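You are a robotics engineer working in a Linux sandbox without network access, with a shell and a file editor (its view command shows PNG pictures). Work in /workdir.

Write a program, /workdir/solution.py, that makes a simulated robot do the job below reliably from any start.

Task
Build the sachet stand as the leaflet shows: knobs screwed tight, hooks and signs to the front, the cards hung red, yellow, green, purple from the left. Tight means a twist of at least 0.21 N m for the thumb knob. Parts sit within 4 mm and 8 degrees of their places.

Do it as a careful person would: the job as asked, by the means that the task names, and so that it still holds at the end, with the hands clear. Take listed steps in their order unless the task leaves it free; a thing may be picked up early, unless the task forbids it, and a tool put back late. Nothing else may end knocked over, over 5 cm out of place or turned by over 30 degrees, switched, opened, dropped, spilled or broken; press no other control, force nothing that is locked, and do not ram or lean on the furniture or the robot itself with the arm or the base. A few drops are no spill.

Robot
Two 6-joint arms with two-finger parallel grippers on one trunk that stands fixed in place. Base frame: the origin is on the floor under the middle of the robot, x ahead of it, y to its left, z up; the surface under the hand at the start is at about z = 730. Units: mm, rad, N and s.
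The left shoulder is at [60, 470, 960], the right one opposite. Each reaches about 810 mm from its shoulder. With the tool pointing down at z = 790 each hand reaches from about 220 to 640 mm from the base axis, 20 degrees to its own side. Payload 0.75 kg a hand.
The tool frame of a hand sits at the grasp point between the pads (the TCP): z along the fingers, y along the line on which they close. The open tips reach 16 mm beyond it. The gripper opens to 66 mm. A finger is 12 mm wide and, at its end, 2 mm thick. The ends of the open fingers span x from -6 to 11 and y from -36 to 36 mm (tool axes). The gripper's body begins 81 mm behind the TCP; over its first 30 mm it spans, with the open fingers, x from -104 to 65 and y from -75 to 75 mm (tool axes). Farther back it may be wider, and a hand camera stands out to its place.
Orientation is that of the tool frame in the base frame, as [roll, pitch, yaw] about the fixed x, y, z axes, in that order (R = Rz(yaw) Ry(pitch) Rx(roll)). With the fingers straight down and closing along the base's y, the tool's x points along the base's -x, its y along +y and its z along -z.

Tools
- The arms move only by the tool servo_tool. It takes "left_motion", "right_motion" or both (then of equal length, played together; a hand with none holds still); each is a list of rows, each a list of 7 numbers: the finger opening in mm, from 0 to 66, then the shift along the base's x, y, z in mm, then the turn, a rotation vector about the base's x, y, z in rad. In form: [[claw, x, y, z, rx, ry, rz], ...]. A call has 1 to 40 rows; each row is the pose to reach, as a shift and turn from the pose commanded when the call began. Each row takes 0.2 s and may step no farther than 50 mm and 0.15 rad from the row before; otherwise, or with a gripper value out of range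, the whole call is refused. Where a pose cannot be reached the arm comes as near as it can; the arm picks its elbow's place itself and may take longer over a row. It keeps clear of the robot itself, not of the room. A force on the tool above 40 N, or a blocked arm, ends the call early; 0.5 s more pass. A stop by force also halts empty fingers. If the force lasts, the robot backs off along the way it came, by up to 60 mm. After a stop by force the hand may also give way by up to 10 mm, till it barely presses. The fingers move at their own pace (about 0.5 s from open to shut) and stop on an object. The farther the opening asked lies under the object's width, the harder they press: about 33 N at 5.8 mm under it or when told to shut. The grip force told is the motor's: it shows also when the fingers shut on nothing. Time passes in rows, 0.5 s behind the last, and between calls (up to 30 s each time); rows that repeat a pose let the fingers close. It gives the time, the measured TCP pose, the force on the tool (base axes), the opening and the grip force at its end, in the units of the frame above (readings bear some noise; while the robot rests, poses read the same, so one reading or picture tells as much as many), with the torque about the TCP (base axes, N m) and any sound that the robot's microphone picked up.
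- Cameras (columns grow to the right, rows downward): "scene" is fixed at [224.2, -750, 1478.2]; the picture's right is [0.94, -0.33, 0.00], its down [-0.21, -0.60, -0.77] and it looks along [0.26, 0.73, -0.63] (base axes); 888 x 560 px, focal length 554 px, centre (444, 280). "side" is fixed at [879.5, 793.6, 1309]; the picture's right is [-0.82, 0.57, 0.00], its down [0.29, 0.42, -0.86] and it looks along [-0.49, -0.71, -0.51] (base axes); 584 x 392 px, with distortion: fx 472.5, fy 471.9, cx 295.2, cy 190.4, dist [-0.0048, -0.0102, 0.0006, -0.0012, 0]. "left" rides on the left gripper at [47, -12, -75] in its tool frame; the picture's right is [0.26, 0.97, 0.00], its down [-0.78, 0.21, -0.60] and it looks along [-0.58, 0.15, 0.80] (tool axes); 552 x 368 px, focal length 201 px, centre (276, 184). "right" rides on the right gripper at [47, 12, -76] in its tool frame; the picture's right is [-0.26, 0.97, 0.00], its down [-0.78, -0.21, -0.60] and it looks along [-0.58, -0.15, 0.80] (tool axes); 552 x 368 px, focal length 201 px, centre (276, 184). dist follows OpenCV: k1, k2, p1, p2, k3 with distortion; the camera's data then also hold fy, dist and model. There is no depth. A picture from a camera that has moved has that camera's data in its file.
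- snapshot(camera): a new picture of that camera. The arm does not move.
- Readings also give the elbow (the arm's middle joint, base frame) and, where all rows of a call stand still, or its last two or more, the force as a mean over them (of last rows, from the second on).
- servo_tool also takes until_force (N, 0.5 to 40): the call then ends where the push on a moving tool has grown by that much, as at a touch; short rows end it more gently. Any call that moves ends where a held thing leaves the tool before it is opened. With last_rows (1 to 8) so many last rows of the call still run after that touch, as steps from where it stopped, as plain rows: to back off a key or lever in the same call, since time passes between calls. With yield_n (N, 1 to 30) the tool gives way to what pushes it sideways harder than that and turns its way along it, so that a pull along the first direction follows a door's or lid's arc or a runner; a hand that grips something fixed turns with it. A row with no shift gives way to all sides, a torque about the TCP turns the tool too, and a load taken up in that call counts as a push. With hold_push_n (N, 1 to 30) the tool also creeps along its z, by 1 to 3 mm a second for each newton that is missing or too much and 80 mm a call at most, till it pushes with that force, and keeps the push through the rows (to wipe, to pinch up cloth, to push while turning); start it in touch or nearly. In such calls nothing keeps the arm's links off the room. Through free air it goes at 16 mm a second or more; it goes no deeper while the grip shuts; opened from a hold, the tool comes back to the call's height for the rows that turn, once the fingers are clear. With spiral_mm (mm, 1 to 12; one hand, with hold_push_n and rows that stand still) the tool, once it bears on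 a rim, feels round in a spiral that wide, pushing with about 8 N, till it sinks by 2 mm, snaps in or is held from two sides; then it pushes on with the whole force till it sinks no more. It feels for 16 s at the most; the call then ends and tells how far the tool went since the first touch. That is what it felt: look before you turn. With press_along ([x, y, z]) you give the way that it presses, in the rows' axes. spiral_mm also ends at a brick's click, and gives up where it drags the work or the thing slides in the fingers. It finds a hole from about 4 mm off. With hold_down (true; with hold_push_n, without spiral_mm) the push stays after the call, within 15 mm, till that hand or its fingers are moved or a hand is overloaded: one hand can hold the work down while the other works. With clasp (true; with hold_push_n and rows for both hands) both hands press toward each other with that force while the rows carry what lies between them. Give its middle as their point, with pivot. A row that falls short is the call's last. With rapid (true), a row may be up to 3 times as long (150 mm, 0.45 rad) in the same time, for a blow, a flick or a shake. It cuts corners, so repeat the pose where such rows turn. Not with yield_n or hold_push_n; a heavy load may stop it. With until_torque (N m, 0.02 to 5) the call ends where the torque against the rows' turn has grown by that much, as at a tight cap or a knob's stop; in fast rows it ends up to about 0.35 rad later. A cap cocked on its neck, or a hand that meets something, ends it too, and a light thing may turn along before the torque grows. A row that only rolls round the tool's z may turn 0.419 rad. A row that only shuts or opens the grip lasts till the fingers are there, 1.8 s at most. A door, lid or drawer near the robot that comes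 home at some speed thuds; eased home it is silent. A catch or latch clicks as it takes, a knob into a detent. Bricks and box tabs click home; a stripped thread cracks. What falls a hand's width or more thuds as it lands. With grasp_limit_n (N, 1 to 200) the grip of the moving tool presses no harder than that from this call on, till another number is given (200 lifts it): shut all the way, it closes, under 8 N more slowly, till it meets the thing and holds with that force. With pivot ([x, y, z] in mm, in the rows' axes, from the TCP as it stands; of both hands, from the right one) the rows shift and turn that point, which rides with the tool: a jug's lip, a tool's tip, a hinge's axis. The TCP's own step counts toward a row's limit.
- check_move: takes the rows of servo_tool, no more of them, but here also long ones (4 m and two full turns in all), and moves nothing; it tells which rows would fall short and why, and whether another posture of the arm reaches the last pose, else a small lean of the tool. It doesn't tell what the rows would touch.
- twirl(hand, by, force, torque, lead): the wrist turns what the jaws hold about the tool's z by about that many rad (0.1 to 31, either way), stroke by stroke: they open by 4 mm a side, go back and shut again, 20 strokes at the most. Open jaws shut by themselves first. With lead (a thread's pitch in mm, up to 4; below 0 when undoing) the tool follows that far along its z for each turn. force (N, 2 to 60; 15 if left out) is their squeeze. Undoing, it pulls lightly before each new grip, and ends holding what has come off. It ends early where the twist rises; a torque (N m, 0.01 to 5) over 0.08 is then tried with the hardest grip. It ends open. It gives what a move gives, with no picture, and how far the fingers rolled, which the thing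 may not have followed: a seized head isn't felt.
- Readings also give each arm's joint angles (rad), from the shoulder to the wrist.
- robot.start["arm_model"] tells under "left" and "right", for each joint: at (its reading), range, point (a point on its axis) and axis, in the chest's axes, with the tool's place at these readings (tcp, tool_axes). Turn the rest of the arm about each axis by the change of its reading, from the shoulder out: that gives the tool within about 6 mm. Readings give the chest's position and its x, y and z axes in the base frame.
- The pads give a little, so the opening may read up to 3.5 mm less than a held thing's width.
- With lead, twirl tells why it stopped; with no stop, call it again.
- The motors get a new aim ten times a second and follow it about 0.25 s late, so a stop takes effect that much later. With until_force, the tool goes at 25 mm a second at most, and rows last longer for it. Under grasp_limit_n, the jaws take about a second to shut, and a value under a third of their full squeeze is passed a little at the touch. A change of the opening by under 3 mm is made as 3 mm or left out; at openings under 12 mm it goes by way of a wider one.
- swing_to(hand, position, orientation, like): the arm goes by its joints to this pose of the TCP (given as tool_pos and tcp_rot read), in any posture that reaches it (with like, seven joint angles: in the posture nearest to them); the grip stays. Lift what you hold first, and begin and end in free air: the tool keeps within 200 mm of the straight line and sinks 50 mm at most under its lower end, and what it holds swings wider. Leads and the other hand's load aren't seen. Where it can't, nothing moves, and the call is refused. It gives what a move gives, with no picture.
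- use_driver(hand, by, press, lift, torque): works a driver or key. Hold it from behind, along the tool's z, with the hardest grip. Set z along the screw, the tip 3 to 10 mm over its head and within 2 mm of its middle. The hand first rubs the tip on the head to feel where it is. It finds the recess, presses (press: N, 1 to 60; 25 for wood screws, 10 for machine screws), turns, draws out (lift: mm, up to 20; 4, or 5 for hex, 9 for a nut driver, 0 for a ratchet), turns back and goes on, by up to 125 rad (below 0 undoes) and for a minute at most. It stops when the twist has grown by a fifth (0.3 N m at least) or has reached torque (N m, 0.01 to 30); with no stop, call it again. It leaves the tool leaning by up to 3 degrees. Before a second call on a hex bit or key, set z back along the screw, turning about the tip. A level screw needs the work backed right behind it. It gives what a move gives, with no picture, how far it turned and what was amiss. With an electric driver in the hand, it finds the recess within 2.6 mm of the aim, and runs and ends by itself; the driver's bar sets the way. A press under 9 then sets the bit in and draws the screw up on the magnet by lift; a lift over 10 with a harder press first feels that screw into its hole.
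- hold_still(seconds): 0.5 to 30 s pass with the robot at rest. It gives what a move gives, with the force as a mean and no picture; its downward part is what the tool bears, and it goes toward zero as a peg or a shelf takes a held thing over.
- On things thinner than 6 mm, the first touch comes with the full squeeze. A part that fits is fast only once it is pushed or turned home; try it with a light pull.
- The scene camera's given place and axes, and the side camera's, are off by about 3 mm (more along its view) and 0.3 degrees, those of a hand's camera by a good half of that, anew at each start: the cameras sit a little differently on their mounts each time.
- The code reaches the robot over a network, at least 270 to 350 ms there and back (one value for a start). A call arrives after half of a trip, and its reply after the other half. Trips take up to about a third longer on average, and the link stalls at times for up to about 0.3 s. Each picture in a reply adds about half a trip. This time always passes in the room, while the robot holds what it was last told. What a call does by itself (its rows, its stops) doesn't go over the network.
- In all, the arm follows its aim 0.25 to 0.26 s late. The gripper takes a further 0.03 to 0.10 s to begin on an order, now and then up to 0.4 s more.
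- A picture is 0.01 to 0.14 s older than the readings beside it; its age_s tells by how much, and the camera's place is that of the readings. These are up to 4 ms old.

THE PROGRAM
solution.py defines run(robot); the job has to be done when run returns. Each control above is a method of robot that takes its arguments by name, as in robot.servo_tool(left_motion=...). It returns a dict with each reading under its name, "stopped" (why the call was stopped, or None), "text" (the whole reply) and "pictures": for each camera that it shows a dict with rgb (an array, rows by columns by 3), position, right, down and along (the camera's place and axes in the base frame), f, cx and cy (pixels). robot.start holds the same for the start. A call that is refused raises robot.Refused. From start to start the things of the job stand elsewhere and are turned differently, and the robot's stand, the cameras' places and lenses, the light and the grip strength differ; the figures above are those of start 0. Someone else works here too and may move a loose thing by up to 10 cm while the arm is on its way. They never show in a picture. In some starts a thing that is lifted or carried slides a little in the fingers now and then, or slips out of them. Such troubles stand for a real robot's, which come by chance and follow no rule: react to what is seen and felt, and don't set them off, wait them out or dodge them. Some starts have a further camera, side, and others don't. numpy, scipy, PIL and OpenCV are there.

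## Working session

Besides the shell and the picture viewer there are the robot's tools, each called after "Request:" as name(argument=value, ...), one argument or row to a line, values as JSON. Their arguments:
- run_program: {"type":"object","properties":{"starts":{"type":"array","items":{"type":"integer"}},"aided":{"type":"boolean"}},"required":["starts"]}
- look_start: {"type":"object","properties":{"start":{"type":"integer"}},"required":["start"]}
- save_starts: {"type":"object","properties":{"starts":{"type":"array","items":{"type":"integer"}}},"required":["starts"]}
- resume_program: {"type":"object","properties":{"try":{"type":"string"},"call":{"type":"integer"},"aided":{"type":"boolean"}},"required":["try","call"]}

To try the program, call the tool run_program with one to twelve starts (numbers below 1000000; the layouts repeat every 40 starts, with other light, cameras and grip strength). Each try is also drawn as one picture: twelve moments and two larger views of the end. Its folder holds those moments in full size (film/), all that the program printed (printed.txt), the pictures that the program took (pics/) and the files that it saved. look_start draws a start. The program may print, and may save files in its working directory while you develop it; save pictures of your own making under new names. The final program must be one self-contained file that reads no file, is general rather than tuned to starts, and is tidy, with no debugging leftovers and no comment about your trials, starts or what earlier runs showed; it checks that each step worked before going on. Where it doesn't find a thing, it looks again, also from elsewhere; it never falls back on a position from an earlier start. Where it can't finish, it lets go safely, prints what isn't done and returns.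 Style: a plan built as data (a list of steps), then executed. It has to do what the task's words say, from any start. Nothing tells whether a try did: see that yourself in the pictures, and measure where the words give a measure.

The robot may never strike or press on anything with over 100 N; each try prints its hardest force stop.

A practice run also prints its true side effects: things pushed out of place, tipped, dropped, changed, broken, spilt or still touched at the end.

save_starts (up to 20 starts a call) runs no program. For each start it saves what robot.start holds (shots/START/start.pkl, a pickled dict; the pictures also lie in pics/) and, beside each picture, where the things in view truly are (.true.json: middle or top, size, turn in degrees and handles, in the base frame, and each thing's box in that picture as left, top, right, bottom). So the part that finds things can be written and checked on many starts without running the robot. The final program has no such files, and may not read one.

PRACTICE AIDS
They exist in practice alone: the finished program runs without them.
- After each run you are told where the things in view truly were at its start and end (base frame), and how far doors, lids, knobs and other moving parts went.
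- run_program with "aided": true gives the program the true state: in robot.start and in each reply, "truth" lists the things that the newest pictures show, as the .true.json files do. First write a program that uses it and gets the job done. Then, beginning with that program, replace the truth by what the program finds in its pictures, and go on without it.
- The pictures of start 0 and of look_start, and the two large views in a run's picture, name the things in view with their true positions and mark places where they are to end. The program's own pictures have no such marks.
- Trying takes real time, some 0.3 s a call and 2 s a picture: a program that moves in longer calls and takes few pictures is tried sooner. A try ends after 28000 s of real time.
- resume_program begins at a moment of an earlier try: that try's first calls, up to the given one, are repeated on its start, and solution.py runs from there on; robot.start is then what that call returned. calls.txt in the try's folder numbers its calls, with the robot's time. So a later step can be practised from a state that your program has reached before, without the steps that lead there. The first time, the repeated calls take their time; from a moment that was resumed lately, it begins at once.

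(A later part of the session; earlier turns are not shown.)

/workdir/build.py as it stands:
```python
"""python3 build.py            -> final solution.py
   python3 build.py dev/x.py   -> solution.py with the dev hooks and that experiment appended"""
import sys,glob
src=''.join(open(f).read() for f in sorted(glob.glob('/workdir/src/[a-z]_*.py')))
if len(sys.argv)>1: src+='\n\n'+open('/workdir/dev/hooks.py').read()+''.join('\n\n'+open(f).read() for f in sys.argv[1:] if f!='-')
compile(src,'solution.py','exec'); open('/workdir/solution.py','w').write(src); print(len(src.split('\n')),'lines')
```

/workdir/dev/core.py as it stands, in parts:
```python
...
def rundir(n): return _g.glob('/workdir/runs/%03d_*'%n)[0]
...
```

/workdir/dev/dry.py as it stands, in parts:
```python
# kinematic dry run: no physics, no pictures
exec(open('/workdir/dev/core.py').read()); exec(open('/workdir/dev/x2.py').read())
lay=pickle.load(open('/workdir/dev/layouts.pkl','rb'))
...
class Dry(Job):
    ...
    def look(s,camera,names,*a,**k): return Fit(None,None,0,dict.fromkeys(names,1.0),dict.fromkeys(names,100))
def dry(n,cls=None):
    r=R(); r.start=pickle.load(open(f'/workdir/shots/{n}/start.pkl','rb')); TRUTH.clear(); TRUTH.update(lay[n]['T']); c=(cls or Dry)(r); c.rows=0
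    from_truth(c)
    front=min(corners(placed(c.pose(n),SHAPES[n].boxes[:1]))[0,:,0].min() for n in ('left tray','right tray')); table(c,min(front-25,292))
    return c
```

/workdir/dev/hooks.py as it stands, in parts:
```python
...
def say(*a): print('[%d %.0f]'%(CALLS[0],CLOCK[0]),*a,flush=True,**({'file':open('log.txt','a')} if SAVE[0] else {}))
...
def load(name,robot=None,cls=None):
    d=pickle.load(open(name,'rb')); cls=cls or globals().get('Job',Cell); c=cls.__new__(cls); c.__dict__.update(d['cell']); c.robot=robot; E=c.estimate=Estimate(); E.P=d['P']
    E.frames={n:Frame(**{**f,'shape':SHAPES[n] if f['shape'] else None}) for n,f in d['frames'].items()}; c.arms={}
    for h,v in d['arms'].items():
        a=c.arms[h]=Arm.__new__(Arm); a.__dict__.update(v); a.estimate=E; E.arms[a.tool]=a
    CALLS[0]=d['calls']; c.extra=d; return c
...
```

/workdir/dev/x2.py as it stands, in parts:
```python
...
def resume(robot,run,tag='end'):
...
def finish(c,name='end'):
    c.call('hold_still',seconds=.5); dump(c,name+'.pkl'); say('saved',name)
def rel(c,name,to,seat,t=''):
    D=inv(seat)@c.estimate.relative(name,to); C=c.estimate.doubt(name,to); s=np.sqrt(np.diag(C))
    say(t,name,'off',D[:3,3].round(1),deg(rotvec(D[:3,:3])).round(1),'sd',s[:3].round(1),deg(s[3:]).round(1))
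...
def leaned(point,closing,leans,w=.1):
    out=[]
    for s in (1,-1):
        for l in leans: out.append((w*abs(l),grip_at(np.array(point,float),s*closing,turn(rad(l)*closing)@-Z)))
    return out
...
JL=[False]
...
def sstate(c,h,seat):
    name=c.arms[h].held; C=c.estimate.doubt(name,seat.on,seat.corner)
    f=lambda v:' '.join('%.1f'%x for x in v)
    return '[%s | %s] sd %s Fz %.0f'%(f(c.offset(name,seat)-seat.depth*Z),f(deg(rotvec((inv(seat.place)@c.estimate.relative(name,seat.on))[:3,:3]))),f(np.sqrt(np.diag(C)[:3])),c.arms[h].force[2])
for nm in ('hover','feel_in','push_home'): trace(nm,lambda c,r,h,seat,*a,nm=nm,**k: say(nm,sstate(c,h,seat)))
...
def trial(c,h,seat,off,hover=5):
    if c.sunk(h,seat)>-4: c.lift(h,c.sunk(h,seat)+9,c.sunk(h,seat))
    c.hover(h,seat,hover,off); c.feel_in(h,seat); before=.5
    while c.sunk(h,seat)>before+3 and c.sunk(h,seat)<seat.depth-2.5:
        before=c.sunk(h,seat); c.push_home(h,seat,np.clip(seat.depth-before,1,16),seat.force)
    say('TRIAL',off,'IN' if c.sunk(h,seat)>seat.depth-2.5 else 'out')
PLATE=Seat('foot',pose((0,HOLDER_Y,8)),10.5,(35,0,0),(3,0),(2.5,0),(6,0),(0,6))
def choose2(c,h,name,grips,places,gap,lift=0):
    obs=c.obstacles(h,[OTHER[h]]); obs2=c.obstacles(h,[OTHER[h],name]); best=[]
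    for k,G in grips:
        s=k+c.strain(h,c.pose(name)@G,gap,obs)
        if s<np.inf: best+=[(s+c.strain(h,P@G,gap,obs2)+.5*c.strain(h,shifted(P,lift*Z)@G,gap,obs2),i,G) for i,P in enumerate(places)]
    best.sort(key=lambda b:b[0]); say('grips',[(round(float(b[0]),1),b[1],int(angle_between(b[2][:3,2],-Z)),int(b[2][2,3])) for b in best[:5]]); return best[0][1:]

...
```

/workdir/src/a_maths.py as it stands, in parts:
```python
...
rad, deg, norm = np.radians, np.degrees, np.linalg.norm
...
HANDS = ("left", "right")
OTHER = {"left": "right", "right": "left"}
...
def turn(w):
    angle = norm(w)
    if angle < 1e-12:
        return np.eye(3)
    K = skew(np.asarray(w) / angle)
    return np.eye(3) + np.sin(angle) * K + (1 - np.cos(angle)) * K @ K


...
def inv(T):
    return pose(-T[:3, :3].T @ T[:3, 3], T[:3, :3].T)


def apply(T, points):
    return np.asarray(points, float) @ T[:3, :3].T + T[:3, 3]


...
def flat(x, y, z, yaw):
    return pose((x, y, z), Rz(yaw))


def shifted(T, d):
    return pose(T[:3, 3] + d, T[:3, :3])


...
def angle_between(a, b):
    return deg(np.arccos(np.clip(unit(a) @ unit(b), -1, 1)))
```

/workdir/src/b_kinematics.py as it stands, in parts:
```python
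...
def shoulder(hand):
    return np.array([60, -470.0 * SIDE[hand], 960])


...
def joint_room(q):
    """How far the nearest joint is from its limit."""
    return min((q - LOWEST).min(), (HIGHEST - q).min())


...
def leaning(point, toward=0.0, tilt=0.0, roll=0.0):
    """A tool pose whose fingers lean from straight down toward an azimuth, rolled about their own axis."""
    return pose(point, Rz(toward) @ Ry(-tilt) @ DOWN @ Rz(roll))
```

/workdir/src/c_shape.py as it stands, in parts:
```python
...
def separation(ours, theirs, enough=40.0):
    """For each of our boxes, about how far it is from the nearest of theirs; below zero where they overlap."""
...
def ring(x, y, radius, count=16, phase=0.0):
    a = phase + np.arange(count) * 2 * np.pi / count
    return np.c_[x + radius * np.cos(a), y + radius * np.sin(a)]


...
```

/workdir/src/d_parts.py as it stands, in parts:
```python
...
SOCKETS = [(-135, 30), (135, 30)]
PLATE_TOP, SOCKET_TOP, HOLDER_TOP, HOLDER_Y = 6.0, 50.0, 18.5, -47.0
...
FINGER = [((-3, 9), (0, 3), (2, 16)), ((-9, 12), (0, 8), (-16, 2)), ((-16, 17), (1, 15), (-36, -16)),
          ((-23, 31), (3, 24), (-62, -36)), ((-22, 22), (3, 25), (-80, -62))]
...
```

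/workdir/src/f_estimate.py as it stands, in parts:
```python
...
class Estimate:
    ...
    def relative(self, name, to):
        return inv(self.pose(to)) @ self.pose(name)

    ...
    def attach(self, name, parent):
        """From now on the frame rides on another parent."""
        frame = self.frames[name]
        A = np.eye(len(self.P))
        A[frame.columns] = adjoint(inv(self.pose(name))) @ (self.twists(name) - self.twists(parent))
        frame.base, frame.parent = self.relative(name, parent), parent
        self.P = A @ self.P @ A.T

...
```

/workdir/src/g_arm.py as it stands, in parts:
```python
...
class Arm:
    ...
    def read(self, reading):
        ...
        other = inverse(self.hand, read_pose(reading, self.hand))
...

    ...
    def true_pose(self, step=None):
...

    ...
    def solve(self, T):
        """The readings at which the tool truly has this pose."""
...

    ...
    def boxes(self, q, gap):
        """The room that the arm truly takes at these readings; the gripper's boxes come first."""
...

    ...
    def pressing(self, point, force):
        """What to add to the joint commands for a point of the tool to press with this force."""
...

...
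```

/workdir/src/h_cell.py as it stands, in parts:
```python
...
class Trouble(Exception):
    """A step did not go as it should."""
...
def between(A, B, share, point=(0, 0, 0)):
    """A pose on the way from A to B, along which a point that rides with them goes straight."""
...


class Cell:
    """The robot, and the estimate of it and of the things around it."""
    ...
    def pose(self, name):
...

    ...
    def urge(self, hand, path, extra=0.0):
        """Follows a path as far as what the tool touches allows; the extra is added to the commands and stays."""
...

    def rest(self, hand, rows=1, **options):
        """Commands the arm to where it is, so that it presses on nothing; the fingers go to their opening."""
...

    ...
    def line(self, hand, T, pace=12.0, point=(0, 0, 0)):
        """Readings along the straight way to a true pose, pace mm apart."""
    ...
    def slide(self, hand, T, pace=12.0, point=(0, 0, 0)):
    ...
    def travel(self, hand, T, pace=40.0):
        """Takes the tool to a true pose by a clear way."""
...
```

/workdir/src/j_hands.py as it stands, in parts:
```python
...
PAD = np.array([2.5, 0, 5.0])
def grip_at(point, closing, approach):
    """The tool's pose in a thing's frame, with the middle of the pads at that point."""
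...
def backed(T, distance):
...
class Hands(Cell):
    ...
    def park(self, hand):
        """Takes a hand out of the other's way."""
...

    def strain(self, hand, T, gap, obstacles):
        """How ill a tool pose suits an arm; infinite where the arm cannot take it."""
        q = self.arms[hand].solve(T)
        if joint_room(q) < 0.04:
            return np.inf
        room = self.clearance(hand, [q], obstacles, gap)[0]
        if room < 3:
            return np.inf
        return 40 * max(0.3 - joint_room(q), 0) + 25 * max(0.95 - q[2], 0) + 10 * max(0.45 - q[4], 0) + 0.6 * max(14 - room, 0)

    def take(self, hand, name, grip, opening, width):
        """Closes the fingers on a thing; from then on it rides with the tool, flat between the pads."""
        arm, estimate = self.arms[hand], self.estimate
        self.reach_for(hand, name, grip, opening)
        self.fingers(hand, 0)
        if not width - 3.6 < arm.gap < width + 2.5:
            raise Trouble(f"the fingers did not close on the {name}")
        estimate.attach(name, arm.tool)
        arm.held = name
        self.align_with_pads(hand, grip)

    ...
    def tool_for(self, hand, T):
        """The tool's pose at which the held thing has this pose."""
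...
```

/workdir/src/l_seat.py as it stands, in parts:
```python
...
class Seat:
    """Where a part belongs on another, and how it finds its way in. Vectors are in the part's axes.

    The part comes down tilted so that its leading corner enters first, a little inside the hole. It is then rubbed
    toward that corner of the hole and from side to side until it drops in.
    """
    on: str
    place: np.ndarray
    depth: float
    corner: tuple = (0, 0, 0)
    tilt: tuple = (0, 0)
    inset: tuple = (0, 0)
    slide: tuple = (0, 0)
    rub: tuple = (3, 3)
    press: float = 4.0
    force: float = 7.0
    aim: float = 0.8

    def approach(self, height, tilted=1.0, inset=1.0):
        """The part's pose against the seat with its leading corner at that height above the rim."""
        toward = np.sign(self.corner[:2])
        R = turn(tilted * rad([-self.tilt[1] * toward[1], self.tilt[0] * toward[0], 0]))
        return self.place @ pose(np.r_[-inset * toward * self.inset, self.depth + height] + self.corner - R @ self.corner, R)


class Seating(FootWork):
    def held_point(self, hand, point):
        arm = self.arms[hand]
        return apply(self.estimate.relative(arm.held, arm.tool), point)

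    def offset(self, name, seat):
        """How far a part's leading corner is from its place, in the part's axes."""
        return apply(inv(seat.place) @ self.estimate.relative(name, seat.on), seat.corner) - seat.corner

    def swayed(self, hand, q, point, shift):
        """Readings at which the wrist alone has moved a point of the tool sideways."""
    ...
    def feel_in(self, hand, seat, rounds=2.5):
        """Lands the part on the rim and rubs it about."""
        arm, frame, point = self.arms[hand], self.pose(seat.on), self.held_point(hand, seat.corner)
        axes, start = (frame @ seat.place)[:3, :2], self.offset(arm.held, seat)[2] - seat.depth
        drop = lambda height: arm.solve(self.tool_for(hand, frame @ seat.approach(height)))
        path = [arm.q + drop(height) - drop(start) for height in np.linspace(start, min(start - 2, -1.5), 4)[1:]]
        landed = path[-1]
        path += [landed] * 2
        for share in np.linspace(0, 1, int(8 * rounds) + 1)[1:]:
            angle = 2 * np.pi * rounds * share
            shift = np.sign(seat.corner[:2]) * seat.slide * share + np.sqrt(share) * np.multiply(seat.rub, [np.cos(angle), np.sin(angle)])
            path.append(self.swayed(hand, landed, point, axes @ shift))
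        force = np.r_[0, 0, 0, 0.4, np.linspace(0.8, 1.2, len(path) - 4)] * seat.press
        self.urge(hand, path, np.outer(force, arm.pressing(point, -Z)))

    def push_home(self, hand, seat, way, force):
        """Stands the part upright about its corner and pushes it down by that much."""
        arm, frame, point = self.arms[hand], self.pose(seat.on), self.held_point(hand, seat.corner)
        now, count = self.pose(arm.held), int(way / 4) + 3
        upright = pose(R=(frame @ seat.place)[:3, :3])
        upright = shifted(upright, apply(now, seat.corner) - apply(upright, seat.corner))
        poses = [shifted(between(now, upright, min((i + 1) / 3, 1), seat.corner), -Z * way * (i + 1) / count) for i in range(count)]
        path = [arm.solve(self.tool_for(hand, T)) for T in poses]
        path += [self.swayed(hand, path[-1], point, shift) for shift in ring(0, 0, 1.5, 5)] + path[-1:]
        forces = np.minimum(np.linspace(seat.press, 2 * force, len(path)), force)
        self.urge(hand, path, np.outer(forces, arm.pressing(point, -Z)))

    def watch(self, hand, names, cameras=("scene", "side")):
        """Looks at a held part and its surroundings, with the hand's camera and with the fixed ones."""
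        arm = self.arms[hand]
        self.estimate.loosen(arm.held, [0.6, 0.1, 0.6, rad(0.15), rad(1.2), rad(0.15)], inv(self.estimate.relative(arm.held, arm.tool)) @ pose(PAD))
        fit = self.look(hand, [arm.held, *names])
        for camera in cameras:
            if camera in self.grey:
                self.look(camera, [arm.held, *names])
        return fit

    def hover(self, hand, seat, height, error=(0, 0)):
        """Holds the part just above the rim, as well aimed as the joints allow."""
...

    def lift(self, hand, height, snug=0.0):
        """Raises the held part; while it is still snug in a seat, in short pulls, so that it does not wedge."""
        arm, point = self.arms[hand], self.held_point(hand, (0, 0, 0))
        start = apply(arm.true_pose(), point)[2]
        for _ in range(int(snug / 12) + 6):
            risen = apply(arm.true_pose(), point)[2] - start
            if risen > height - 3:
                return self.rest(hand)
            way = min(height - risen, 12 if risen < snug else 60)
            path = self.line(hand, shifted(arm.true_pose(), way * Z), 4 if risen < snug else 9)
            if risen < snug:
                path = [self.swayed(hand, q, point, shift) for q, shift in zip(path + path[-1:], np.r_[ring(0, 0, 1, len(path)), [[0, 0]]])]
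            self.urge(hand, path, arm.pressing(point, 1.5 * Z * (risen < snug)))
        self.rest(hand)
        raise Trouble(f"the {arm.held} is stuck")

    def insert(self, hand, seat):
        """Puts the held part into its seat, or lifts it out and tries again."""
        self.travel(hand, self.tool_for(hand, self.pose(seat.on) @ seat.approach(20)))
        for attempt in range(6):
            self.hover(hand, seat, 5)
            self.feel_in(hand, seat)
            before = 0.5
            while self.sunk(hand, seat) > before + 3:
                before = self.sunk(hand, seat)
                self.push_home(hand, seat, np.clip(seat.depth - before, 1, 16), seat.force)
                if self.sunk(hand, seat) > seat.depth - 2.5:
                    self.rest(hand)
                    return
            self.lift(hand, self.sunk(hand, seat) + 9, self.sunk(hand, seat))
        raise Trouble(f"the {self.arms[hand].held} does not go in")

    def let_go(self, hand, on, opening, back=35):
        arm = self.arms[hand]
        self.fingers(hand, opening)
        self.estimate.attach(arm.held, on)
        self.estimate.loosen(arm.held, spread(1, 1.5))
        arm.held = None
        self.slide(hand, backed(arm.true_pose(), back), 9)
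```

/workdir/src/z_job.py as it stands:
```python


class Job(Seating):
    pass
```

```bash
cd /workdir && python3 - <<'EOF'
import re
s=open('src/l_seat.py').read()
a=s.index('    def push_home('); b=s.index('    def watch(')
s=s[:a]+'''    def push_home(self, hand, seat, way, force, rock=1.5):
        """Brings the part upright over the middle of its seat, then pushes it down by that much, rocking a little."""
        arm, pad = self.arms[hand], self.held_point(hand, (0, 0, 0)) * 0 + PAD
        now, sunk, count = arm.true_pose(), self.sunk(hand, seat), int(way / 3) + 1
        upright = self.tool_for(hand, self.pose(seat.on) @ seat.approach(-sunk, 0, 0))
        path = [arm.solve(between(now, upright, share, pad)) for share in (0.5, 1, 1)]
        path += [arm.solve(shifted(upright, -Z * way * (i + 1) / count)) for i in range(count)]
        path += [self.swayed(hand, path[-1], pad, shift) for shift in ring(0, 0, rock, 5)] + path[-1:]
        forces = np.r_[[0.5 * seat.press] * 3, np.linspace(seat.press, force, count), [force] * 6]
        self.urge(hand, path, np.outer(forces, arm.pressing(pad, -Z)))

'''+s[b:]
s=s.replace("arm, pad = self.arms[hand], self.held_point(hand, (0, 0, 0)) * 0 + PAD\n","arm = self.arms[hand]\n").replace("share, pad)","share, PAD)").replace("path[-1], pad, shift","path[-1], PAD, shift").replace("arm.pressing(pad, -Z)","arm.pressing(PAD, -Z)")
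a=s.index('    def lift('); b=s.index('    def let_go(')
s=s[:a]+'''    def lift(self, hand, height, snug=0.0):
        """Raises the held part; while it is still snug in a seat, in short pulls, so that it does not wedge."""
        arm = self.arms[hand]
        start, last, rock = arm.true_pose(), -9.0, 1.0
        for _ in range(int(snug / 12) + 9):
            risen = arm.true_pose()[2, 3] - start[2, 3]
            if risen > height - 3:
                break
            rock, last = (1.0 if risen > last + 3 else min(rock + 1.5, 6)), risen
            way = min(height - risen, 60 if risen >= snug else 14 if rock == 1 else 6)
            path = self.line(hand, shifted(start, (risen + way) * Z), 4 if risen < snug else 9)
            if risen < snug:
                path += path[-1:] * 4 * (rock > 1)
                path = [self.swayed(hand, q, PAD, shift) for q, shift in zip(path, ring(0, 0, rock, len(path)))] + path[-1:]
            self.urge(hand, path, arm.pressing(PAD, (0.5 + rock) * Z * (risen < snug)))
        if risen < snug or not arm.in_step:
            self.rest(hand)
        if arm.true_pose()[2, 3] - start[2, 3] < min(snug + 3, height - 3):
            raise Trouble(f"the {arm.held} is stuck")

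    def press_in(self, hand, seat):
        """Pushes a part that has found its seat all the way home; tells whether it got there."""
        slow = 0
        while slow < 3 and self.sunk(hand, seat) > min(3.5, seat.depth / 3):
            before = self.sunk(hand, seat)
            way = np.clip(seat.depth - before, 1, 4 if slow else 8 if before < 20 else 14)
            self.push_home(hand, seat, way, seat.force, 1.5 + 1.5 * slow)
            if self.sunk(hand, seat) > seat.depth - 2.5:
                return True
            slow = slow + 1 if self.sunk(hand, seat) < before + 2.5 else 0
        return False

    def insert(self, hand, seat):
        """Puts the held part into its seat, or lifts it out and tries again."""
        self.travel(hand, self.tool_for(hand, self.pose(seat.on) @ seat.approach(20)))
        for attempt in range(6):
            self.hover(hand, seat, 5)
            self.feel_in(hand, seat)
            if self.press_in(hand, seat):
                return self.rest(hand)
            self.lift(hand, self.sunk(hand, seat) + 9, self.sunk(hand, seat))
        raise Trouble(f"the {self.arms[hand].held} does not go in")

'''+s[b:]
open('src/l_seat.py','w').write(s)
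s=open('dev/x2.py').read()
a=s.index('    c.hover(h,seat,hover,off)'); b=s.index("PLATE=Seat")
s=s[:a]+"    c.hover(h,seat,hover,off); c.feel_in(h,seat); say('TRIAL',off,'IN' if c.press_in(h,seat) else 'out')\n"+s[b:]
open('dev/x2.py','w').write(s)
EOF
cat > dev/x6.py <<'EOF'
def run(robot):
    c=resume(robot,26,'0282'); h='left'; a=c.arms[h]
    seat=Seat('foot',flat(*SOCKETS[1],8,0),42,(10,10,0),(2,2),(1.5,1.5),(4,4),(2,2))
    grips=[(.03*z,G) for z in (100,) for ax in (X,Y) for k,G in leaned((0,0,z),ax,(-70,70))]
    i,G=choose2(c,h,'post 2',grips,[c.pose('post 2')],36,60)
    c.take(h,'post 2',G,36,20); JL[0]=True; Cell.follow=_follow
    for off in [(0,2),(0,-2),(-2,-2),(2,2),(2,0),(0,0)]: trial(c,h,seat,off)
    finish(c)
EOF
python3 build.py dev/x2.py dev/x6.py
```

```text
1768 lines
```

Request:
resume_program(
  try="026_start17",
  call=282,
  aided=true,
)

```text
start 17: the program ran to its end; ended at 797 s after 137 calls; force stops 0; side effects: sachet post is still touched; picture: runs/028_start17/film.png
truly, at the start (base frame, mm): sachet stand foot middle [488.0, -6.0, 755.0], turned 120.0 degrees; sachet price plate middle [350.0, -316.0, 764.0], turned -90.0 degrees; cross bar middle [428.0, 418.0, 753.0], turned -1.0 degrees; square post middle [538.0, 364.0, 851.0], turned -91.0 degrees; square post middle [537.0, 294.0, 851.0], turned -91.0 degrees; display hook middle [352.0, 361.0, 754.0], turned -91.0 degrees; display hook middle [351.0, 313.0, 754.0], turned -91.0 degrees; display hook middle [351.0, 265.0, 754.0], turned -91.0 degrees; display hook middle [351.0, 217.0, 754.0], turned -91.0 degrees; spice header middle [440.0, -315.0, 769.0], turned -90.0 degrees; chilli sachet card middle [565.0, -282.0, 813.0],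 turned -90.0 degrees; turmeric sachet card middle [566.0, -410.0, 813.0], turned -90.0 degrees; mint sachet card middle [565.0, -218.0, 813.0], turned -90.0 degrees; masala sachet card middle [566.0, -346.0, 813.0], turned -90.0 degrees; thumb knob middle [541.0, 229.0, 746.0], turned -91.0 degrees; thumb knob middle [471.0, 230.0, 746.0], turned -91.0 degrees
truly, at the end (base frame, mm): sachet stand foot middle [325.0, 1.0, 755.0], turned -86.0 degrees; sachet price plate middle [279.0, -3.0, 764.0], turned -85.0 degrees; cross bar middle [428.0, 418.0, 753.0], turned -1.0 degrees; square post middle [538.0, 364.0, 851.0], turned -90.0 degrees; square post middle [366.0, -129.0, 853.0], turned -86.0 degrees; display hook middle [352.0, 361.0, 754.0], turned -91.0 degrees; display hook middle [351.0, 313.0, 754.0], turned -91.0 degrees; display hook middle [351.0, 265.0, 754.0], turned -91.0 degrees; display hook middle [351.0, 217.0, 754.0], turned -91.0 degrees; spice header middle [439.0, -316.0, 769.0], turned -89.0 degrees; chilli sachet card middle [563.0, -283.0, 813.0], turned -89.0 degrees; turmeric sachet card middle [565.0, -411.0, 813.0], turned -89.0 degrees; mint sachet card middle [563.0, -219.0, 813.0], turned -89.0 degrees; masala sachet card middle [564.0, -347.0, 813.0], turned -89.0 degrees; thumb knob middle [541.0, 229.0, 746.0], turned -91.0 degrees; thumb knob middle [471.0, 230.0, 746.0], turned -91.0 degrees
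```

```bash
cd /workdir; ./L 150 | grep -v "look " | grep -v "want \[ *-*0. *-*0. " | tail -75
```

```text
[314 603] urge want [-0.7  0.2  6.9] got [ 0.  -0.   0.5] [ 0.4 -0.   0.1] F [ 6. -8. -9.]
[315 604] urge want [-0.7  0.3  6.4] got [-0.2  0.2 -0.3] [0.4 0.1 0.2] F [ 11. -14.  -8.]
[316 606] urge want [-0.6  0.1  6.7] got [-0.1 -0.1  0.7] [0.3 0.1 0.1] F [ 11. -13.  -8.]
[317 607] urge want [-0.5  0.1  6. ] got [-0.2  0.1 -0.1] [0.3 0.1 0.1] F [  9. -12.  -8.]
[318 608] urge want [-0.3 -0.   6.1] got [-0.4 -0.2  0. ] [0.3 0.1 0.1] F [  9. -11.  -8.]
[319 610] urge want [0.  0.1 6. ] got [ 0.  -0.   0.8] [0.3 0.1 0.1] F [  7. -10.  -8.]
[328 620] hover [-1.2 -3.3 2.7 | -1.9 2.6 0.1] sd 0.5 0.5 1.1 Fz -0
[329 627] urge want [ 1.8 -0.6 -2.4] got [  0.2   2.5 -20.3] [ 1.5  0.2 -0.2] F [-2.  2.  3.]
[329 627] feel_in [-5.3 -1.1 -17.6 | -0.9 3.5 0.0] sd 1.0 0.8 1.7 Fz 3
[330 630] urge want [-0.5  0.8 -8.8] got [ -2.6   2.5 -23. ] [0.9 0.2 0. ] F [  8. -14.   5.]
[330 630] push_home [-3.6 -2.2 -40.0 | -0.2 1.0 0.0] sd 1.7 1.4 2.4 Fz 5
[330 630] TRIAL (0, -2) IN
[332 635] urge want [ 0.8 -0.4  6. ] got [ 1.2 -2.6 11.2] [-1.  0. -0.] F [  6.  -8. -11.]
[333 637] urge want [-0.4  2.2 14. ] got [-0.3  1.2 14.9] [-0.7 -0.1 -0.3] F [  9. -14. -11.]
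[334 639] urge want [-0.1  1.  14. ] got [ 0.8  1.  13.5] [-0.3 -0.1  0. ] F [ 10. -13. -11.]
[335 641] urge want [-1.  -0.   9.2] got [-0.6 -0.2  4.9] [-0.1  0.4 -0.1] F [ 2. -3. -9.]
[336 643] urge want [-0.3  0.1  4.3] got [-0.2 -0.   0.4] [ 0.   0.2 -0.2] F [ 6. -8. -9.]
[337 644] urge want [-0.1  0.2  3.9] got [-0.3  0.2 -0.1] [ 0.1  0.3 -0.2] F [ 1. -1. -8.]
[338 645] urge want [ 0.1 -0.   3.9] got [ 0.1 -0.2  1. ] [-0.   0.2 -0.2] F [ 2. -3. -6.]
[348 657] hover [-3.9 -3.0 6.0 | -2.1 2.0 0.5] sd 0.6 0.5 1.1 Fz -1
[349 664] urge want [ 1.8 -0.6 -5.5] got [ -0.6   1.5 -20.7] [ 1.1  0.1 -0.2] F [-3.  4.  6.]
[349 664] feel_in [-6.3 -1.3 -14.6 | -1.0 2.5 0.4] sd 1.1 0.9 1.8 Fz 6
[350 668] urge want [-0.2 -1.8 -8.7] got [ -3.    0.3 -23.5] [ 0.9 -0.   0.2] F [ 3. -9.  5.]
[350 668] push_home [-4.0 -2.4 -37.6 | 0.1 0.9 0.2] sd 1.7 1.4 2.4 Fz 5
[351 671] urge want [ 2.8 -2.1 -4.6] got [ 0.8 -1.9 -5.5] [-0.3  0.  -0.1] F [-3.  1. 14.]
[351 671] push_home [0.3 -2.1 -42.8 | -0.0 -0.3 -0.1] sd 1.9 1.6 2.7 Fz 14
[351 671] TRIAL (-2, -2) IN
[353 676] urge want [-0.  -0.3 14. ] got [ 0.5 -0.2 12. ] [-0.3  0.3  0.1] F [  7.  -9. -12.]
[354 678] urge want [-0.5 -0.  14. ] got [ 0.1 -0.7 12.5] [-0.5  0.2 -0.1] F [  7.  -9. -13.]
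[355 680] urge want [-0.6  0.7 14. ] got [ 0.4  0.3 14.6] [-0.3 -0.1  0.1] F [  9. -13. -11.]
[367 696] hover [1.0 0.8 4.6 | -1.7 2.5 1.3] sd 0.7 0.7 1.4 Fz -1
[368 702] urge want [ 1.6 -0.6 -4.1] got [ -1.8   1.1 -18.5] [ 1.2  0.5 -0.3] F [-4.  5.  7.]
[368 702] feel_in [-1.3 0.4 -14.0 | -0.9 3.1 1.1] sd 1.2 1.0 1.9 Fz 7
[369 706] urge want [-2.2  4.3 -8.9] got [ -4.    5.7 -20.1] [0.6 0.  0. ] F [-1. -5.  8.]
[369 706] push_home [-2.7 -1.6 -33.4 | 0.0 0.6 0.0] sd 1.8 1.5 2.5 Fz 8
[370 709] urge want [ 1.8 -1.5 -8.8] got [  0.   -2.  -10.7] [-0.2  0.1 -0.1] F [-3.  3. 16.]
[370 709] push_home [0.8 -1.9 -43.9 | -0.1 -0.2 -0.1] sd 2.0 1.7 2.8 Fz 16
[370 709] TRIAL (2, 2) IN
[372 714] urge want [-0.3  0.1 14. ] got [ 0.4  0.1 13.6] [-0.3 -0.1 -0. ] F [ 12. -15. -14.]
[373 716] urge want [-0.8  0.  14. ] got [ 0.1 -0.5 13.8] [-0.6 -0.1 -0.1] F [ 12. -14. -12.]
[374 718] urge want [-0.9  0.5 14. ] got [-0.7 -1.  12.1] [-0.2 -0.   0. ] F [ 10. -12. -11.]
[375 719] urge want [-0.1  1.5  5.3] got [-0.9  1.1 -1.4] [ 0.1  0.  -0.1] F [ 10. -14. -11.]
[376 720] urge want [0.8 0.4 6.7] got [-0.1  0.2 -0.3] [ 0.1  0.  -0.1] F [  9. -13. -11.]
[377 722] urge want [0.9 0.2 7. ] got [-0.3  0.1  0.3] [ 0.3  0.2 -0.1] F [ 4. -5. -9.]
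[378 723] urge want [1.2 0.  6.8] got [ 0.  -0.2  0.3] [ 0.2  0.1 -0.1] F [ 4. -4. -8.]
[379 725] urge want [1.2 0.2 6.4] got [0.8 0.  1.3] [ 0.1  0.1 -0.1] F [ 5. -5. -9.]
[380 726] urge want [0.4 0.2 5.1] got [0.  0.  0.3] [ 0.1  0.  -0.1] F [ 4. -5. -8.]
[381 728] urge want [0.3 0.1 4.8] got [ 0.1 -0.1  0.6] [ 0.1  0.  -0.1] F [ 4. -4. -7.]
[382 729] urge want [0.3 0.2 4.2] got [ 0.  -0.   0.2] [ 0.1 -0.  -0.1] F [ 5. -5. -8.]
[396 748] hover [1.4 0.5 7.0 | -1.6 2.2 1.2] sd 0.8 0.7 1.4 Fz -1
[397 754] urge want [ 1.6 -0.5 -6.4] got [ -1.4   0.5 -19.5] [ 0.9  0.5 -0.3] F [-2.  3.  7.]
[397 754] feel_in [0.2 0.6 -12.5 | -0.9 2.5 1.0] sd 1.2 1.0 1.9 Fz 7
[398 758] urge want [-2.2  4.6 -8.7] got [ -3.8   6.2 -23.7] [ 1.1 -0.   0.2] F [-1.  0.  9.]
[398 758] push_home [-3.6 -1.2 -35.7 | 0.1 1.1 0.2] sd 1.8 1.5 2.5 Fz 9
[399 762] urge want [ 1.5 -1.6 -6.6] got [ 0.6 -2.5 -7.3] [-0.2 -0.2  0. ] F [-1.  2. 15.]
[399 762] push_home [1.2 -0.7 -42.7 | 0.2 -0.2 0.0] sd 1.9 1.6 2.8 Fz 15
[399 762] TRIAL (2, 0) IN
[401 766] urge want [-0.1 -0.1 14. ] got [ 0.8 -0.7 10.4] [-0.2  0.2  0. ] F [ 11. -15. -13.]
[402 768] urge want [-0.9  0.6 14. ] got [-0.4  0.4 13.8] [-0.5  0.1  0. ] F [ 11. -13. -13.]
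[403 770] urge want [-0.4  0.2 14. ] got [-1.2 -0.4  9.9] [ 0.1  0.4 -0.4] F [  3.  -4. -11.]
[404 772] urge want [0.8 0.6 8.8] got [1.4 0.1 0.4] [0.3 0.5 0.2] F [  8.  -8. -12.]
[405 773] urge want [-0.6  0.5  8.5] got [-0.   0.   0.1] [0.4 0.5 0.2] F [  7. -10. -11.]
[406 774] urge want [-0.6  0.5  8.4] got [-0.3  0.2  0.8] [ 0.4 -0.2 -0. ] F [ 11. -14. -12.]
[407 776] urge want [-0.3  0.3  7.6] got [ 0.1 -0.1  1. ] [0.4 0.1 0.1] F [ 12. -14. -11.]
[408 777] urge want [-0.4  0.4  6.6] got [-0.2  0.1  0.4] [0.4 0.1 0.1] F [ 11. -14. -11.]
[409 778] urge want [-0.2  0.3  6.2] got [-0.2 -0.2  0.2] [0.4 0.1 0.1] F [  9. -12. -10.]
[410 780] urge want [-0.   0.4  6. ] got [-0.   0.   0.5] [0.4 0.1 0.1] F [ 10. -15. -11.]
[411 781] urge want [0.  0.4 5.5] got [-0.2  0.2 -0.3] [0.4 0.1 0. ] F [  9. -14. -10.]
[416 785] hover [-2.0 -1.2 4.4 | -1.4 2.6 0.4] sd 0.5 0.5 0.9 Fz 1
[417 792] urge want [ 1.6 -0.6 -3.7] got [ -1.6   2.1 -20.8] [ 1.6  0.4 -0.2] F [-5.  7.  6.]
[417 792] feel_in [-5.9 -0.8 -16.4 | -0.4 3.5 0.4] sd 1.0 0.9 1.6 Fz 6
[418 795] urge want [ 0.1  0.4 -8.9] got [ -1.8   1.7 -23.8] [1.  0.  0.2] F [ 2. -7.  7.]
[418 795] push_home [-3.3 -1.5 -39.6 | 0.1 1.0 0.2] sd 1.6 1.4 2.3 Fz 7
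[418 795] TRIAL (0, 0) IN
[419 797] saved end
```

```bash
cd /workdir && python3 - <<'EOF'
s=open('src/l_seat.py').read()
# seats give their own world pose
s=s.replace('''    def approach(self, height, tilted=1.0, inset=1.0):
        """The part's pose against the seat with its leading corner at that height above the rim."""
''','''    def frame(self, estimate):
        return estimate.pose(self.on) @ self.place

    def approach(self, height, tilted=1.0, inset=1.0):
        """The part's pose against its seated one, with its leading corner at that height above the rim."""
''').replace("return self.place @ pose(np.r_[-inset","return pose(np.r_[-inset")
s=s.replace("apply(inv(seat.place) @ self.estimate.relative(name, seat.on), seat.corner)","apply(inv(seat.frame(self.estimate)) @ self.pose(name), seat.corner)")
s=s.replace("self.arms[hand], self.pose(seat.on), self.held_point(hand, seat.corner)\n        axes, start = (frame @ seat.place)[:3, :2]","self.arms[hand], seat.frame(self.estimate), self.held_point(hand, seat.corner)\n        axes, start = frame[:3, :2]")
s=s.replace("self.pose(seat.on) @ seat.approach","seat.frame(self.estimate) @ seat.approach")
a=s.index('    def lift('); b=s.index('    def press_in(')
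s=s[:a]+'''    def lift(self, hand, snug, beyond=12.0):
        """Raises the held part; while it is still snug in a seat, in short pulls, so that it does not wedge."""
        arm = self.arms[hand]
        start, last, rock = arm.true_pose(), -9.0, 1.0
        for _ in range(int(snug / 12) + 8):
            risen = arm.true_pose()[2, 3] - start[2, 3]
            if risen > snug - 4:
                if risen < snug + beyond - 6:
                    self.slide(hand, shifted(start, max(snug + beyond, risen + 12) * Z), 8)
                return
            rock, last = (1.0 if risen > last + 3 else min(rock + 1.5, 6)), risen
            path = self.line(hand, shifted(start, (risen + (14 if rock == 1 else 8)) * Z), 4)
            path += path[-1:] * 4 * (rock > 1)
            path = [self.swayed(hand, q, PAD, shift) for q, shift in zip(path, ring(0, 0, rock, len(path)))] + path[-1:]
            self.urge(hand, path, arm.pressing(PAD, (0.5 + rock) * Z))
        self.rest(hand)
        raise Trouble(f"the {arm.held} is stuck")

'''+s[b:]
s=s.replace("self.lift(hand, self.sunk(hand, seat) + 9, self.sunk(hand, seat))","self.lift(hand, self.sunk(hand, seat))")
open('src/l_seat.py','w').write(s)
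s=open('dev/x2.py').read()
s=s.replace("c.lift(h,c.sunk(h,seat)+9,c.sunk(h,seat))","c.lift(h,c.sunk(h,seat))").replace("(inv(seat.place)@c.estimate.relative(name,seat.on))","(inv(seat.frame(c.estimate))@c.pose(name))")
open('dev/x2.py','w').write(s)
s=open('src/j_hands.py').read()
a=s.index('    def strain('); b=s.index('    def take(')
s=s[:a]+'''    def strain(self, hand, T, gap, obstacles):
        """How ill a tool pose suits an arm; infinite where the arm cannot take it. The fingertips may come close."""
        arm = self.arms[hand]
        q = arm.solve(T)
        if joint_room(q) < 0.04:
            return np.inf
        room = separation(arm.boxes(q, gap), obstacles)
        room[:2 * len(FINGER)] += np.tile([4, 2, 0, 0, 0], 2)
        if room.min() < 3:
            return np.inf
        cramped = 40 * max(0.3 - joint_room(q), 0) + 25 * max(0.95 - q[2], 0) + 10 * max(0.45 - q[4], 0)
        return cramped + 0.6 * max(14 - room[len(FINGER) * 2:].min(), 0) + 0.4 * max(8 - room.min(), 0)

'''+s[b:]
open('src/j_hands.py','w').write(s)
EOF
cat > src/m_ways.py <<'EOF'


# ---------------------------------------------------------------- how each part is held and where it may go

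def grips_about(points, closings, leans, toll=0.08):
    """Grips with their costs. The fingers lean about the line on which they close; above zero the camera is on top."""
    return [(toll * abs(lean) + 3 * (lean < 0) + extra, grip_at(np.array(point, float), closing, turn(rad(lean) * closing) @ -Z))
            for *point, extra in points for closing in closings for lean in leans]


@dataclass
class Kind:
    grips: list
    width: float
    opening: float
    snug: float


KINDS = {
    "plate": Kind(grips_about([(0, 0, 42, 0)], (Y, -Y), (0, 15, 30, 45, -20)), 4, 24, 14),
    "header": Kind(grips_about([(0, 0, 52, 0)], (Y, -Y), (0, 15, 30, 45, -20)), 4, 24, 14),
    "post": Kind(grips_about([(0, 0, 100, 0), (0, 0, 125, 2)], (X, Y, -X, -Y), (55, 70, 82), 0), 20, 38, 42),
    "bar": Kind(grips_about([(0, 0, 12, 0)], (Y, -Y), (0, 15, 30, 45, 55, -20)), 34, 52, 0),
    "knob": Kind(grips_about([(0, 0, 13.5, 0)], np.c_[ring(0, 0, 1, 8), np.zeros(8)], (0, 20, 40)), 27.7, 46, 0),
    "hook": Kind(grips_about([(0, 0, 14, 0)], (X, -X), (0, 15, 30, 42, -20)), 14, 28, 12),
    "card": Kind(grips_about([(-13, 0, 145, 0), (13, 0, 145, 0)], (Y, -Y), (0, 20, 40)), 1.5, 20, 30)}


def kind_of(name):
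    return next(word for word in name.split() if word in KINDS)


def socket_seats(side):
    return [Seat("foot", flat(*SOCKETS[side], 8, k * np.pi / 2), 42, (10, 10, 0), (2, 2), (1.5, 1.5), (4, 4), (2, 2)) for k in range(4)]


def hole_seat(on, x, y, z):
    return Seat(on, pose((x, y, z)), 12, (3.5, 3.5, -12), (2, 2), (0.3, 0.3), (1, 1), (2, 2))


PLATE_SEAT = Seat("foot", pose((0, HOLDER_Y, 8)), 10.5, (35, 0, 0), (3, 0), (2.5, 0), (6, 0), (0, 6))


class Ways(Seating):
    def fitness(self, name, T, ignore=()):
        """The strain of each hand and grip on a part that has this pose."""
        kind, out = KINDS[kind_of(name)], {}
        for hand in HANDS:
            if norm(T[:3, 3] - shoulder(hand)) > 900:
                continue
            obstacles = self.obstacles(hand, [name, OTHER[hand], *ignore])
            for number, (_, grip) in enumerate(kind.grips):
                cost, tool = 0.0, T @ grip
                for share, P in ((1, tool), (0.3, backed(tool, 50)), (0.3, shifted(tool, (kind.snug + 20) * Z))):
                    cost += share * self.strain(hand, P, kind.opening, obstacles) if cost < np.inf else 0
                if cost < np.inf:
                    out[hand, number] = cost
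        return out

    def way_for(self, name, goals, relays=(), shunned=()):
        """The cheapest row of (hand, grip, seat) that takes a part to one of its goals, by way of relays where need be."""
        grips, seats = KINDS[kind_of(name)].grips, [None, *goals, *relays]
        fits = {0: {k: cost + 10 * shunned.count(k) for k, cost in self.fitness(name, self.pose(name)).items()}}
        best, frontier = (np.inf, None), {0: (0.0, [])}
        for legs in range(3):
            reached = {}
            for j, seat in enumerate(seats[1:], 1):
                for i, (cost, way) in frontier.items():
                    if cost + 10 * (j > len(goals)) >= best[0] or i == j:
                        continue
                    if j not in fits:
                        fits[j] = self.fitness(name, seat.frame(self.estimate))
                    for (hand, number), strain in fits[j].items():
                        total = cost + fits[i].get((hand, number), np.inf) + strain + grips[number][0] + seat.toll
                        leg = [*way, (hand, number, seat)]
                        if j <= len(goals) and total < best[0] and seat.accepts(grips[number][1]):
                            best = total, leg
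                        elif j > len(goals) and total + 10 < reached.get(j, (np.inf,))[0]:
                            reached[j] = total + 10, leg
            frontier = reached
        if best[1] is None:
            raise Trouble(f"no hand can take the {name} to its place")
        return best
EOF
python3 - <<'EOF'
s=open('/workdir/src/l_seat.py').read()
s=s.replace('''    aim: float = 0.8

''','''    aim: float = 0.8
    toll: float = 0.0

    def accepts(self, grip):
        return True

''')
open('/workdir/src/l_seat.py','w').write(s)
EOF
sed -i 's/class Job(Seating)/class Job(Ways)/' src/z_job.py
cat > dev/x7.py <<'EOF'
def leg(c,name,goals,relays=()):
    cost,way=c.way_for(name,goals,relays); kind=KINDS[kind_of(name)]
    say('way',name,round(cost,1),[(h,n,int(angle_between(kind.grips[n][1][:3,2],-Z))) for h,n,s in way])
    h,n,seat=way[0]; c.park(OTHER[h]); c.take(h,name,kind.grips[n][1],kind.opening,kind.width); c.lift(h,kind.snug,25); return h,seat
def run(robot):
    c=resume(robot,28); h='left'; a=c.arms[h]
    c.let_go(h,'foot',38,45); c.look(h,['post 2','foot']); rel(c,'post 2','foot',flat(*SOCKETS[1],8,0))
    h,seat=leg(c,'post 1',socket_seats(0)); c.insert(h,seat); c.let_go(h,'foot',38,45); c.look(h,['post 1','foot']); rel(c,'post 1','foot',seat.place)
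    # close look at a stud and at the bar's hole
    top=apply(c.pose('post 1'),(0,0,226))
    c.travel(h,leaning(top+[-25,0,12],rad(-20),rad(75),np.pi*0)); c.look(h,['post 1','post 2','foot'])
    finish(c,'posts')
    goal=Seat('foot',pose((0,30,208)),26)
    h,seat=leg(c,'bar',[goal])
    c.travel(h,c.tool_for(h,seat.frame(c.estimate)@seat.approach(20))); c.watch(h,['foot','post 1','post 2'])
    finish(c)
EOF
python3 build.py dev/x2.py dev/x7.py; python3 - <<'EOF'
exec(open('/workdir/dev/dry.py').read())
c=load(rundir(28)+'/end.pkl',None,Dry); c.rows=0; c.arms['left'].held=None; c.estimate.attach('post 2','foot')
t=time.time(); print(c.way_for('post 1',socket_seats(0))[0],time.time()-t)
print(c.way_for('bar',[Seat('foot',pose((0,30,208)),26)]))
T=leaning(np.array([330,135,976.]),rad(-20),rad(75)); print(T, c.arms['left'].solve(T))
EOF
```

```text
1867 lines
0.0 0.04799675941467285
(np.float64(13.762486659687115), [('left', 7, Seat(on='foot', place=array([[  1.,   0.,   0.,   0.],
       [  0.,   1.,   0.,  30.],
       [  0.,   0.,   1., 208.],
       [  0.,   0.,   0.,   1.]]), depth=26, corner=(0, 0, 0), tilt=(0, 0), inset=(0, 0), slide=(0, 0), rub=(3, 3), press=4.0, force=7.0, aim=0.8, toll=0.0))])
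[[ -0.24   0.34   0.91 330.  ]
 [  0.09   0.94  -0.33 135.  ]
 [ -0.97   0.    -0.26 976.  ]
 [  0.     0.     0.     1.  ]] [ 1.24  0.09  2.34 -1.89  0.93  2.47]
```

```bash
cd /workdir && sed -i 's/c.travel(h,leaning(top+\[-25,0,12\],rad(-20),rad(75),np.pi\*0))/a.opening=66; c.travel(h,leaning(top+[-10,5,8],rad(-35),rad(75),np.pi))/' dev/x7.py && python3 build.py dev/x2.py dev/x7.py
```

```text
1867 lines
```

Request:
resume_program(
  try="028_start17",
  call=419,
  aided=true,
)

```text
start 17: the program ran to its end; ended at 934 s after 48 calls; force stops 0; side effects: sachet bar is still touched; picture: runs/029_start17/film.png
truly, at the start (base frame, mm): sachet stand foot middle [488.0, -6.0, 755.0], turned 120.0 degrees; sachet price plate middle [350.0, -316.0, 764.0], turned -90.0 degrees; cross bar middle [428.0, 418.0, 753.0], turned -1.0 degrees; square post middle [538.0, 364.0, 851.0], turned -91.0 degrees; square post middle [537.0, 294.0, 851.0], turned -91.0 degrees; display hook middle [352.0, 361.0, 754.0], turned -91.0 degrees; display hook middle [351.0, 313.0, 754.0], turned -91.0 degrees; display hook middle [351.0, 265.0, 754.0], turned -91.0 degrees; display hook middle [351.0, 217.0, 754.0], turned -91.0 degrees; spice header middle [440.0, -315.0, 769.0], turned -90.0 degrees; chilli sachet card middle [565.0, -282.0, 813.0], turned -90.0 degrees; turmeric sachet card middle [566.0, -410.0, 813.0], turned -90.0 degrees; mint sachet card middle [565.0, -218.0, 813.0], turned -90.0 degrees; masala sachet card middle [566.0, -346.0, 813.0], turned -90.0 degrees; thumb knob middle [541.0, 229.0, 746.0], turned -91.0 degrees; thumb knob middle [471.0, 230.0, 746.0], turned -91.0 degrees
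truly, at the end (base frame, mm): sachet stand foot middle [325.0, 1.0, 755.0], turned -86.0 degrees; sachet price plate middle [279.0, -3.0, 764.0], turned -85.0 degrees; cross bar middle [355.0, 2.0, 987.0], turned -85.0 degrees; square post middle [344.0, 137.0, 851.0], turned -85.0 degrees; square post middle [365.0, -131.0, 851.0], turned -86.0 degrees; display hook middle [351.0, 361.0, 754.0], turned -90.0 degrees; display hook middle [351.0, 313.0, 754.0], turned -90.0 degrees; display hook middle [350.0, 265.0, 754.0], turned -90.0 degrees; display hook middle [350.0, 217.0, 754.0], turned -90.0 degrees; spice header middle [439.0, -316.0, 769.0], turned -89.0 degrees; chilli sachet card middle [563.0, -283.0, 813.0], turned -89.0 degrees; turmeric sachet card middle [565.0, -411.0, 813.0], turned -89.0 degrees; mint sachet card middle [563.0, -219.0, 813.0], turned -89.0 degrees; masala sachet card middle [564.0, -347.0, 813.0], turned -89.0 degrees; thumb knob middle [541.0, 229.0, 746.0], turned -90.0 degrees; thumb knob middle [471.0, 230.0, 746.0], turned -90.0 degrees
```

```bash
cd /workdir; ./L 150 | tail -60
```

```text
/workdir/runs/029_start17
[422 801]   look left z1.8 p2:60/120 foot:87/75 (0.1s)
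[422 801]  post 2 off [-9.8 -3.  -9.6] [-1.3  3.3  0.4] sd [0.7 1.5 2.2] [1.1 0.4 1.3]
[422 801] way post 1 0.0 [('left', 9, 55)]
[424 812]   look left z2.5 p1:99/111 LT:93/279 h1:97/41 h2:85/56 h3:86/55 h4:83/52 k1:86/26 k2:83/39 bar:96/96 (0.2s)
[426 815]   look left z1.3 p1:96/124 LT:94/250 h1:83/6 h2:85/61 h3:82/58 h4:79/55 k1:83/31 k2:75/20 bar:94/107 (0.2s)
[430 823] took post 1 (537.9 371.0 838.4 | -179.6 -55.3 -91.1) gap 19.2 sq 33 F [ 0.1 -1.5  0.7] c-q [ 0.04 -0.04 -0.09 -0.08  0.03  0.06]
[438 840]   look left z2.3 p1:94/126 foot:96/100 (0.1s)
[439 840]   look scene z0.8 p1:97/38 foot:77/224 (0.1s)
[440 840]   look side z0.9 p1:56/16 foot:85/117 (0.0s)
[442 844]   look left z0.8 p1:97/108 foot:93/109 (0.1s)
[442 844] hover [-1.2 -1.6 5.2 | -2.0 1.7 -0.8] sd 0.5 0.4 1.0 Fz -2
[443 851] feel_in [-2.7 -2.3 -10.8 | -1.5 2.2 -0.9] sd 1.3 1.0 1.4 Fz 3
[444 854] push_home [-3.7 -1.9 -28.5 | 0.1 1.0 -0.4] sd 1.8 1.5 1.8 Fz 7
[445 858] push_home [0.0 -0.7 -43.4 | 0.1 -0.2 -0.1] sd 2.1 1.7 2.0 Fz 15
[449 864]   look left z1.0 p1:95/132 foot:87/215 (0.1s)
[449 864]  post 1 off [-0.3  0.5 -1.2] [ 0.  -0.1  0.9] sd [0.5 1.4 1.8] [0.7 0.3 0.9]
[452 886]   look left z3.7 p1:97/136 p2:78/73 foot:94/185 (0.1s)
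[453 888] saved posts
[453 888] way bar 13.8 [('left', 7, 15)]
[455 897]   look left z1.5 bar:97/393 LT:98/221 h1:66/27 k2:71/90 (0.2s)
[457 900]   look left z1.2 bar:99/451 LT:97/149 h1:20/29 k2:45/20 (0.2s)
[460 906] took bar (424.4 419.2 761.6 | 179.8 -15.6 -0.7) gap 33.4 sq 33 F [-0.9 -1.5  1.2] c-q [-0.01  0.01 -0.02 -0.01 -0.07  0.09]
[464 930]   look left z0.8 bar:95/468 foot:43/29 (0.2s)
[465 930]   look scene z4.2 bar:96/144 foot:82/215 p1:92/92 p2:87/95 (0.3s)
[466 930]   look side z1.0 bar:94/19 foot:87/109 p1:60/55 p2:70/46 (0.1s)
[467 933] saved end
```

```bash
cd /workdir && ls runs/029_start17/pics | tr '\n' ' '; python3 - <<'EOF'
import cv2,numpy as np
d='/workdir/runs/029_start17/pics/'
import glob
f=sorted(glob.glob(d+'*left.png'))
def g(n): return cv2.imread([x for x in f if ('%03d_'%n) in x][0])
a=g(452); b=g(457); c=g(464); s=cv2.imread(glob.glob(d+'465*.png')[0])
gam=lambda im:(255*(im/255.)**(1/1.3)).astype('uint8')
M=np.vstack([np.hstack([a,b]),np.hstack([c,cv2.resize(s[60:428,170:722],(552,368))])])
cv2.imwrite('/workdir/v/a.png',gam(M))
EOF
```

```text
484_left.json 484_left.png 486_left.json 486_left.png 488_left.json 488_left.png 501_left.json 501_left.png 502_scene.json 502_scene.png 503_side.json 503_side.png 505_left.json 505_left.png 512_left.json 512_left.png 516_left.json 516_left.png 519_left.json 519_left.png 521_left.json 521_left.png 528_left.json 528_left.png 529_scene.json 529_scene.png 530_side.json 530_side.png Traceback (most recent call last):
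  File "<stdin>", line 6, in <module>
  File "<stdin>", line 5, in g
IndexError: list index out of range
```

View /workdir/v/a.png

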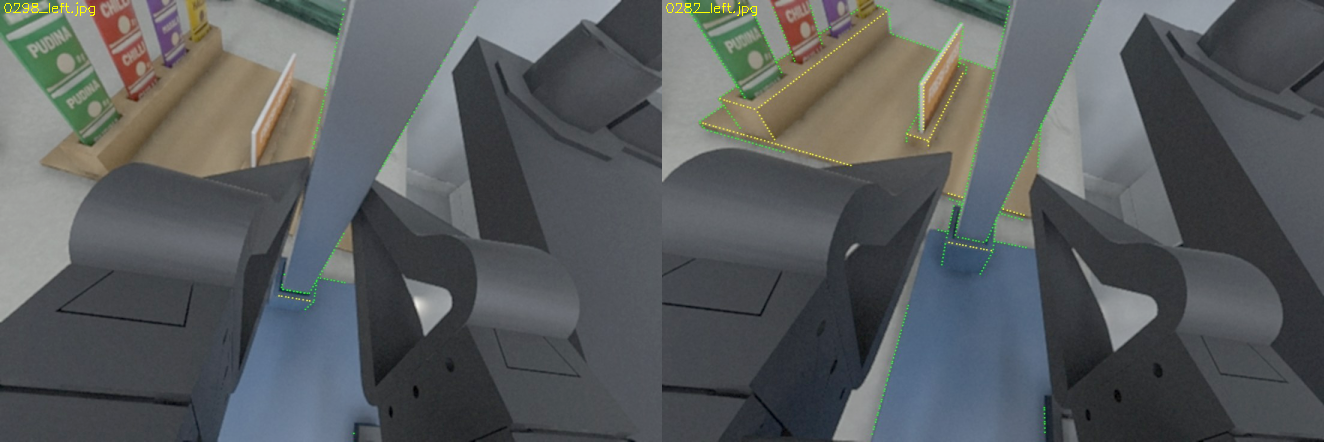

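```bash
cd /workdir && tail -3 runs/029_start17/calls.txt | cut -c1-150; python3 - <<'EOF'
import cv2,numpy as np
d='/workdir/runs/029_start17/pics/'
a=cv2.imread(d+'516_left.png'); b=cv2.imread(d+'521_left.png'); c=cv2.imread(d+'528_left.png'); s=cv2.imread(d+'529_scene.png')
gam=lambda im:(255*(im/255.)**(1/1.3)).astype('uint8')
M=np.vstack([np.hstack([a,b]),np.hstack([c,cv2.resize(s[60:428,170:722],(552,368))])])
cv2.imwrite('/workdir/v/a.png',gam(M))
EOF
```

```text
465 930.9 s snapshot
466 931.8 s snapshot
467 933.4 s hold_still
```

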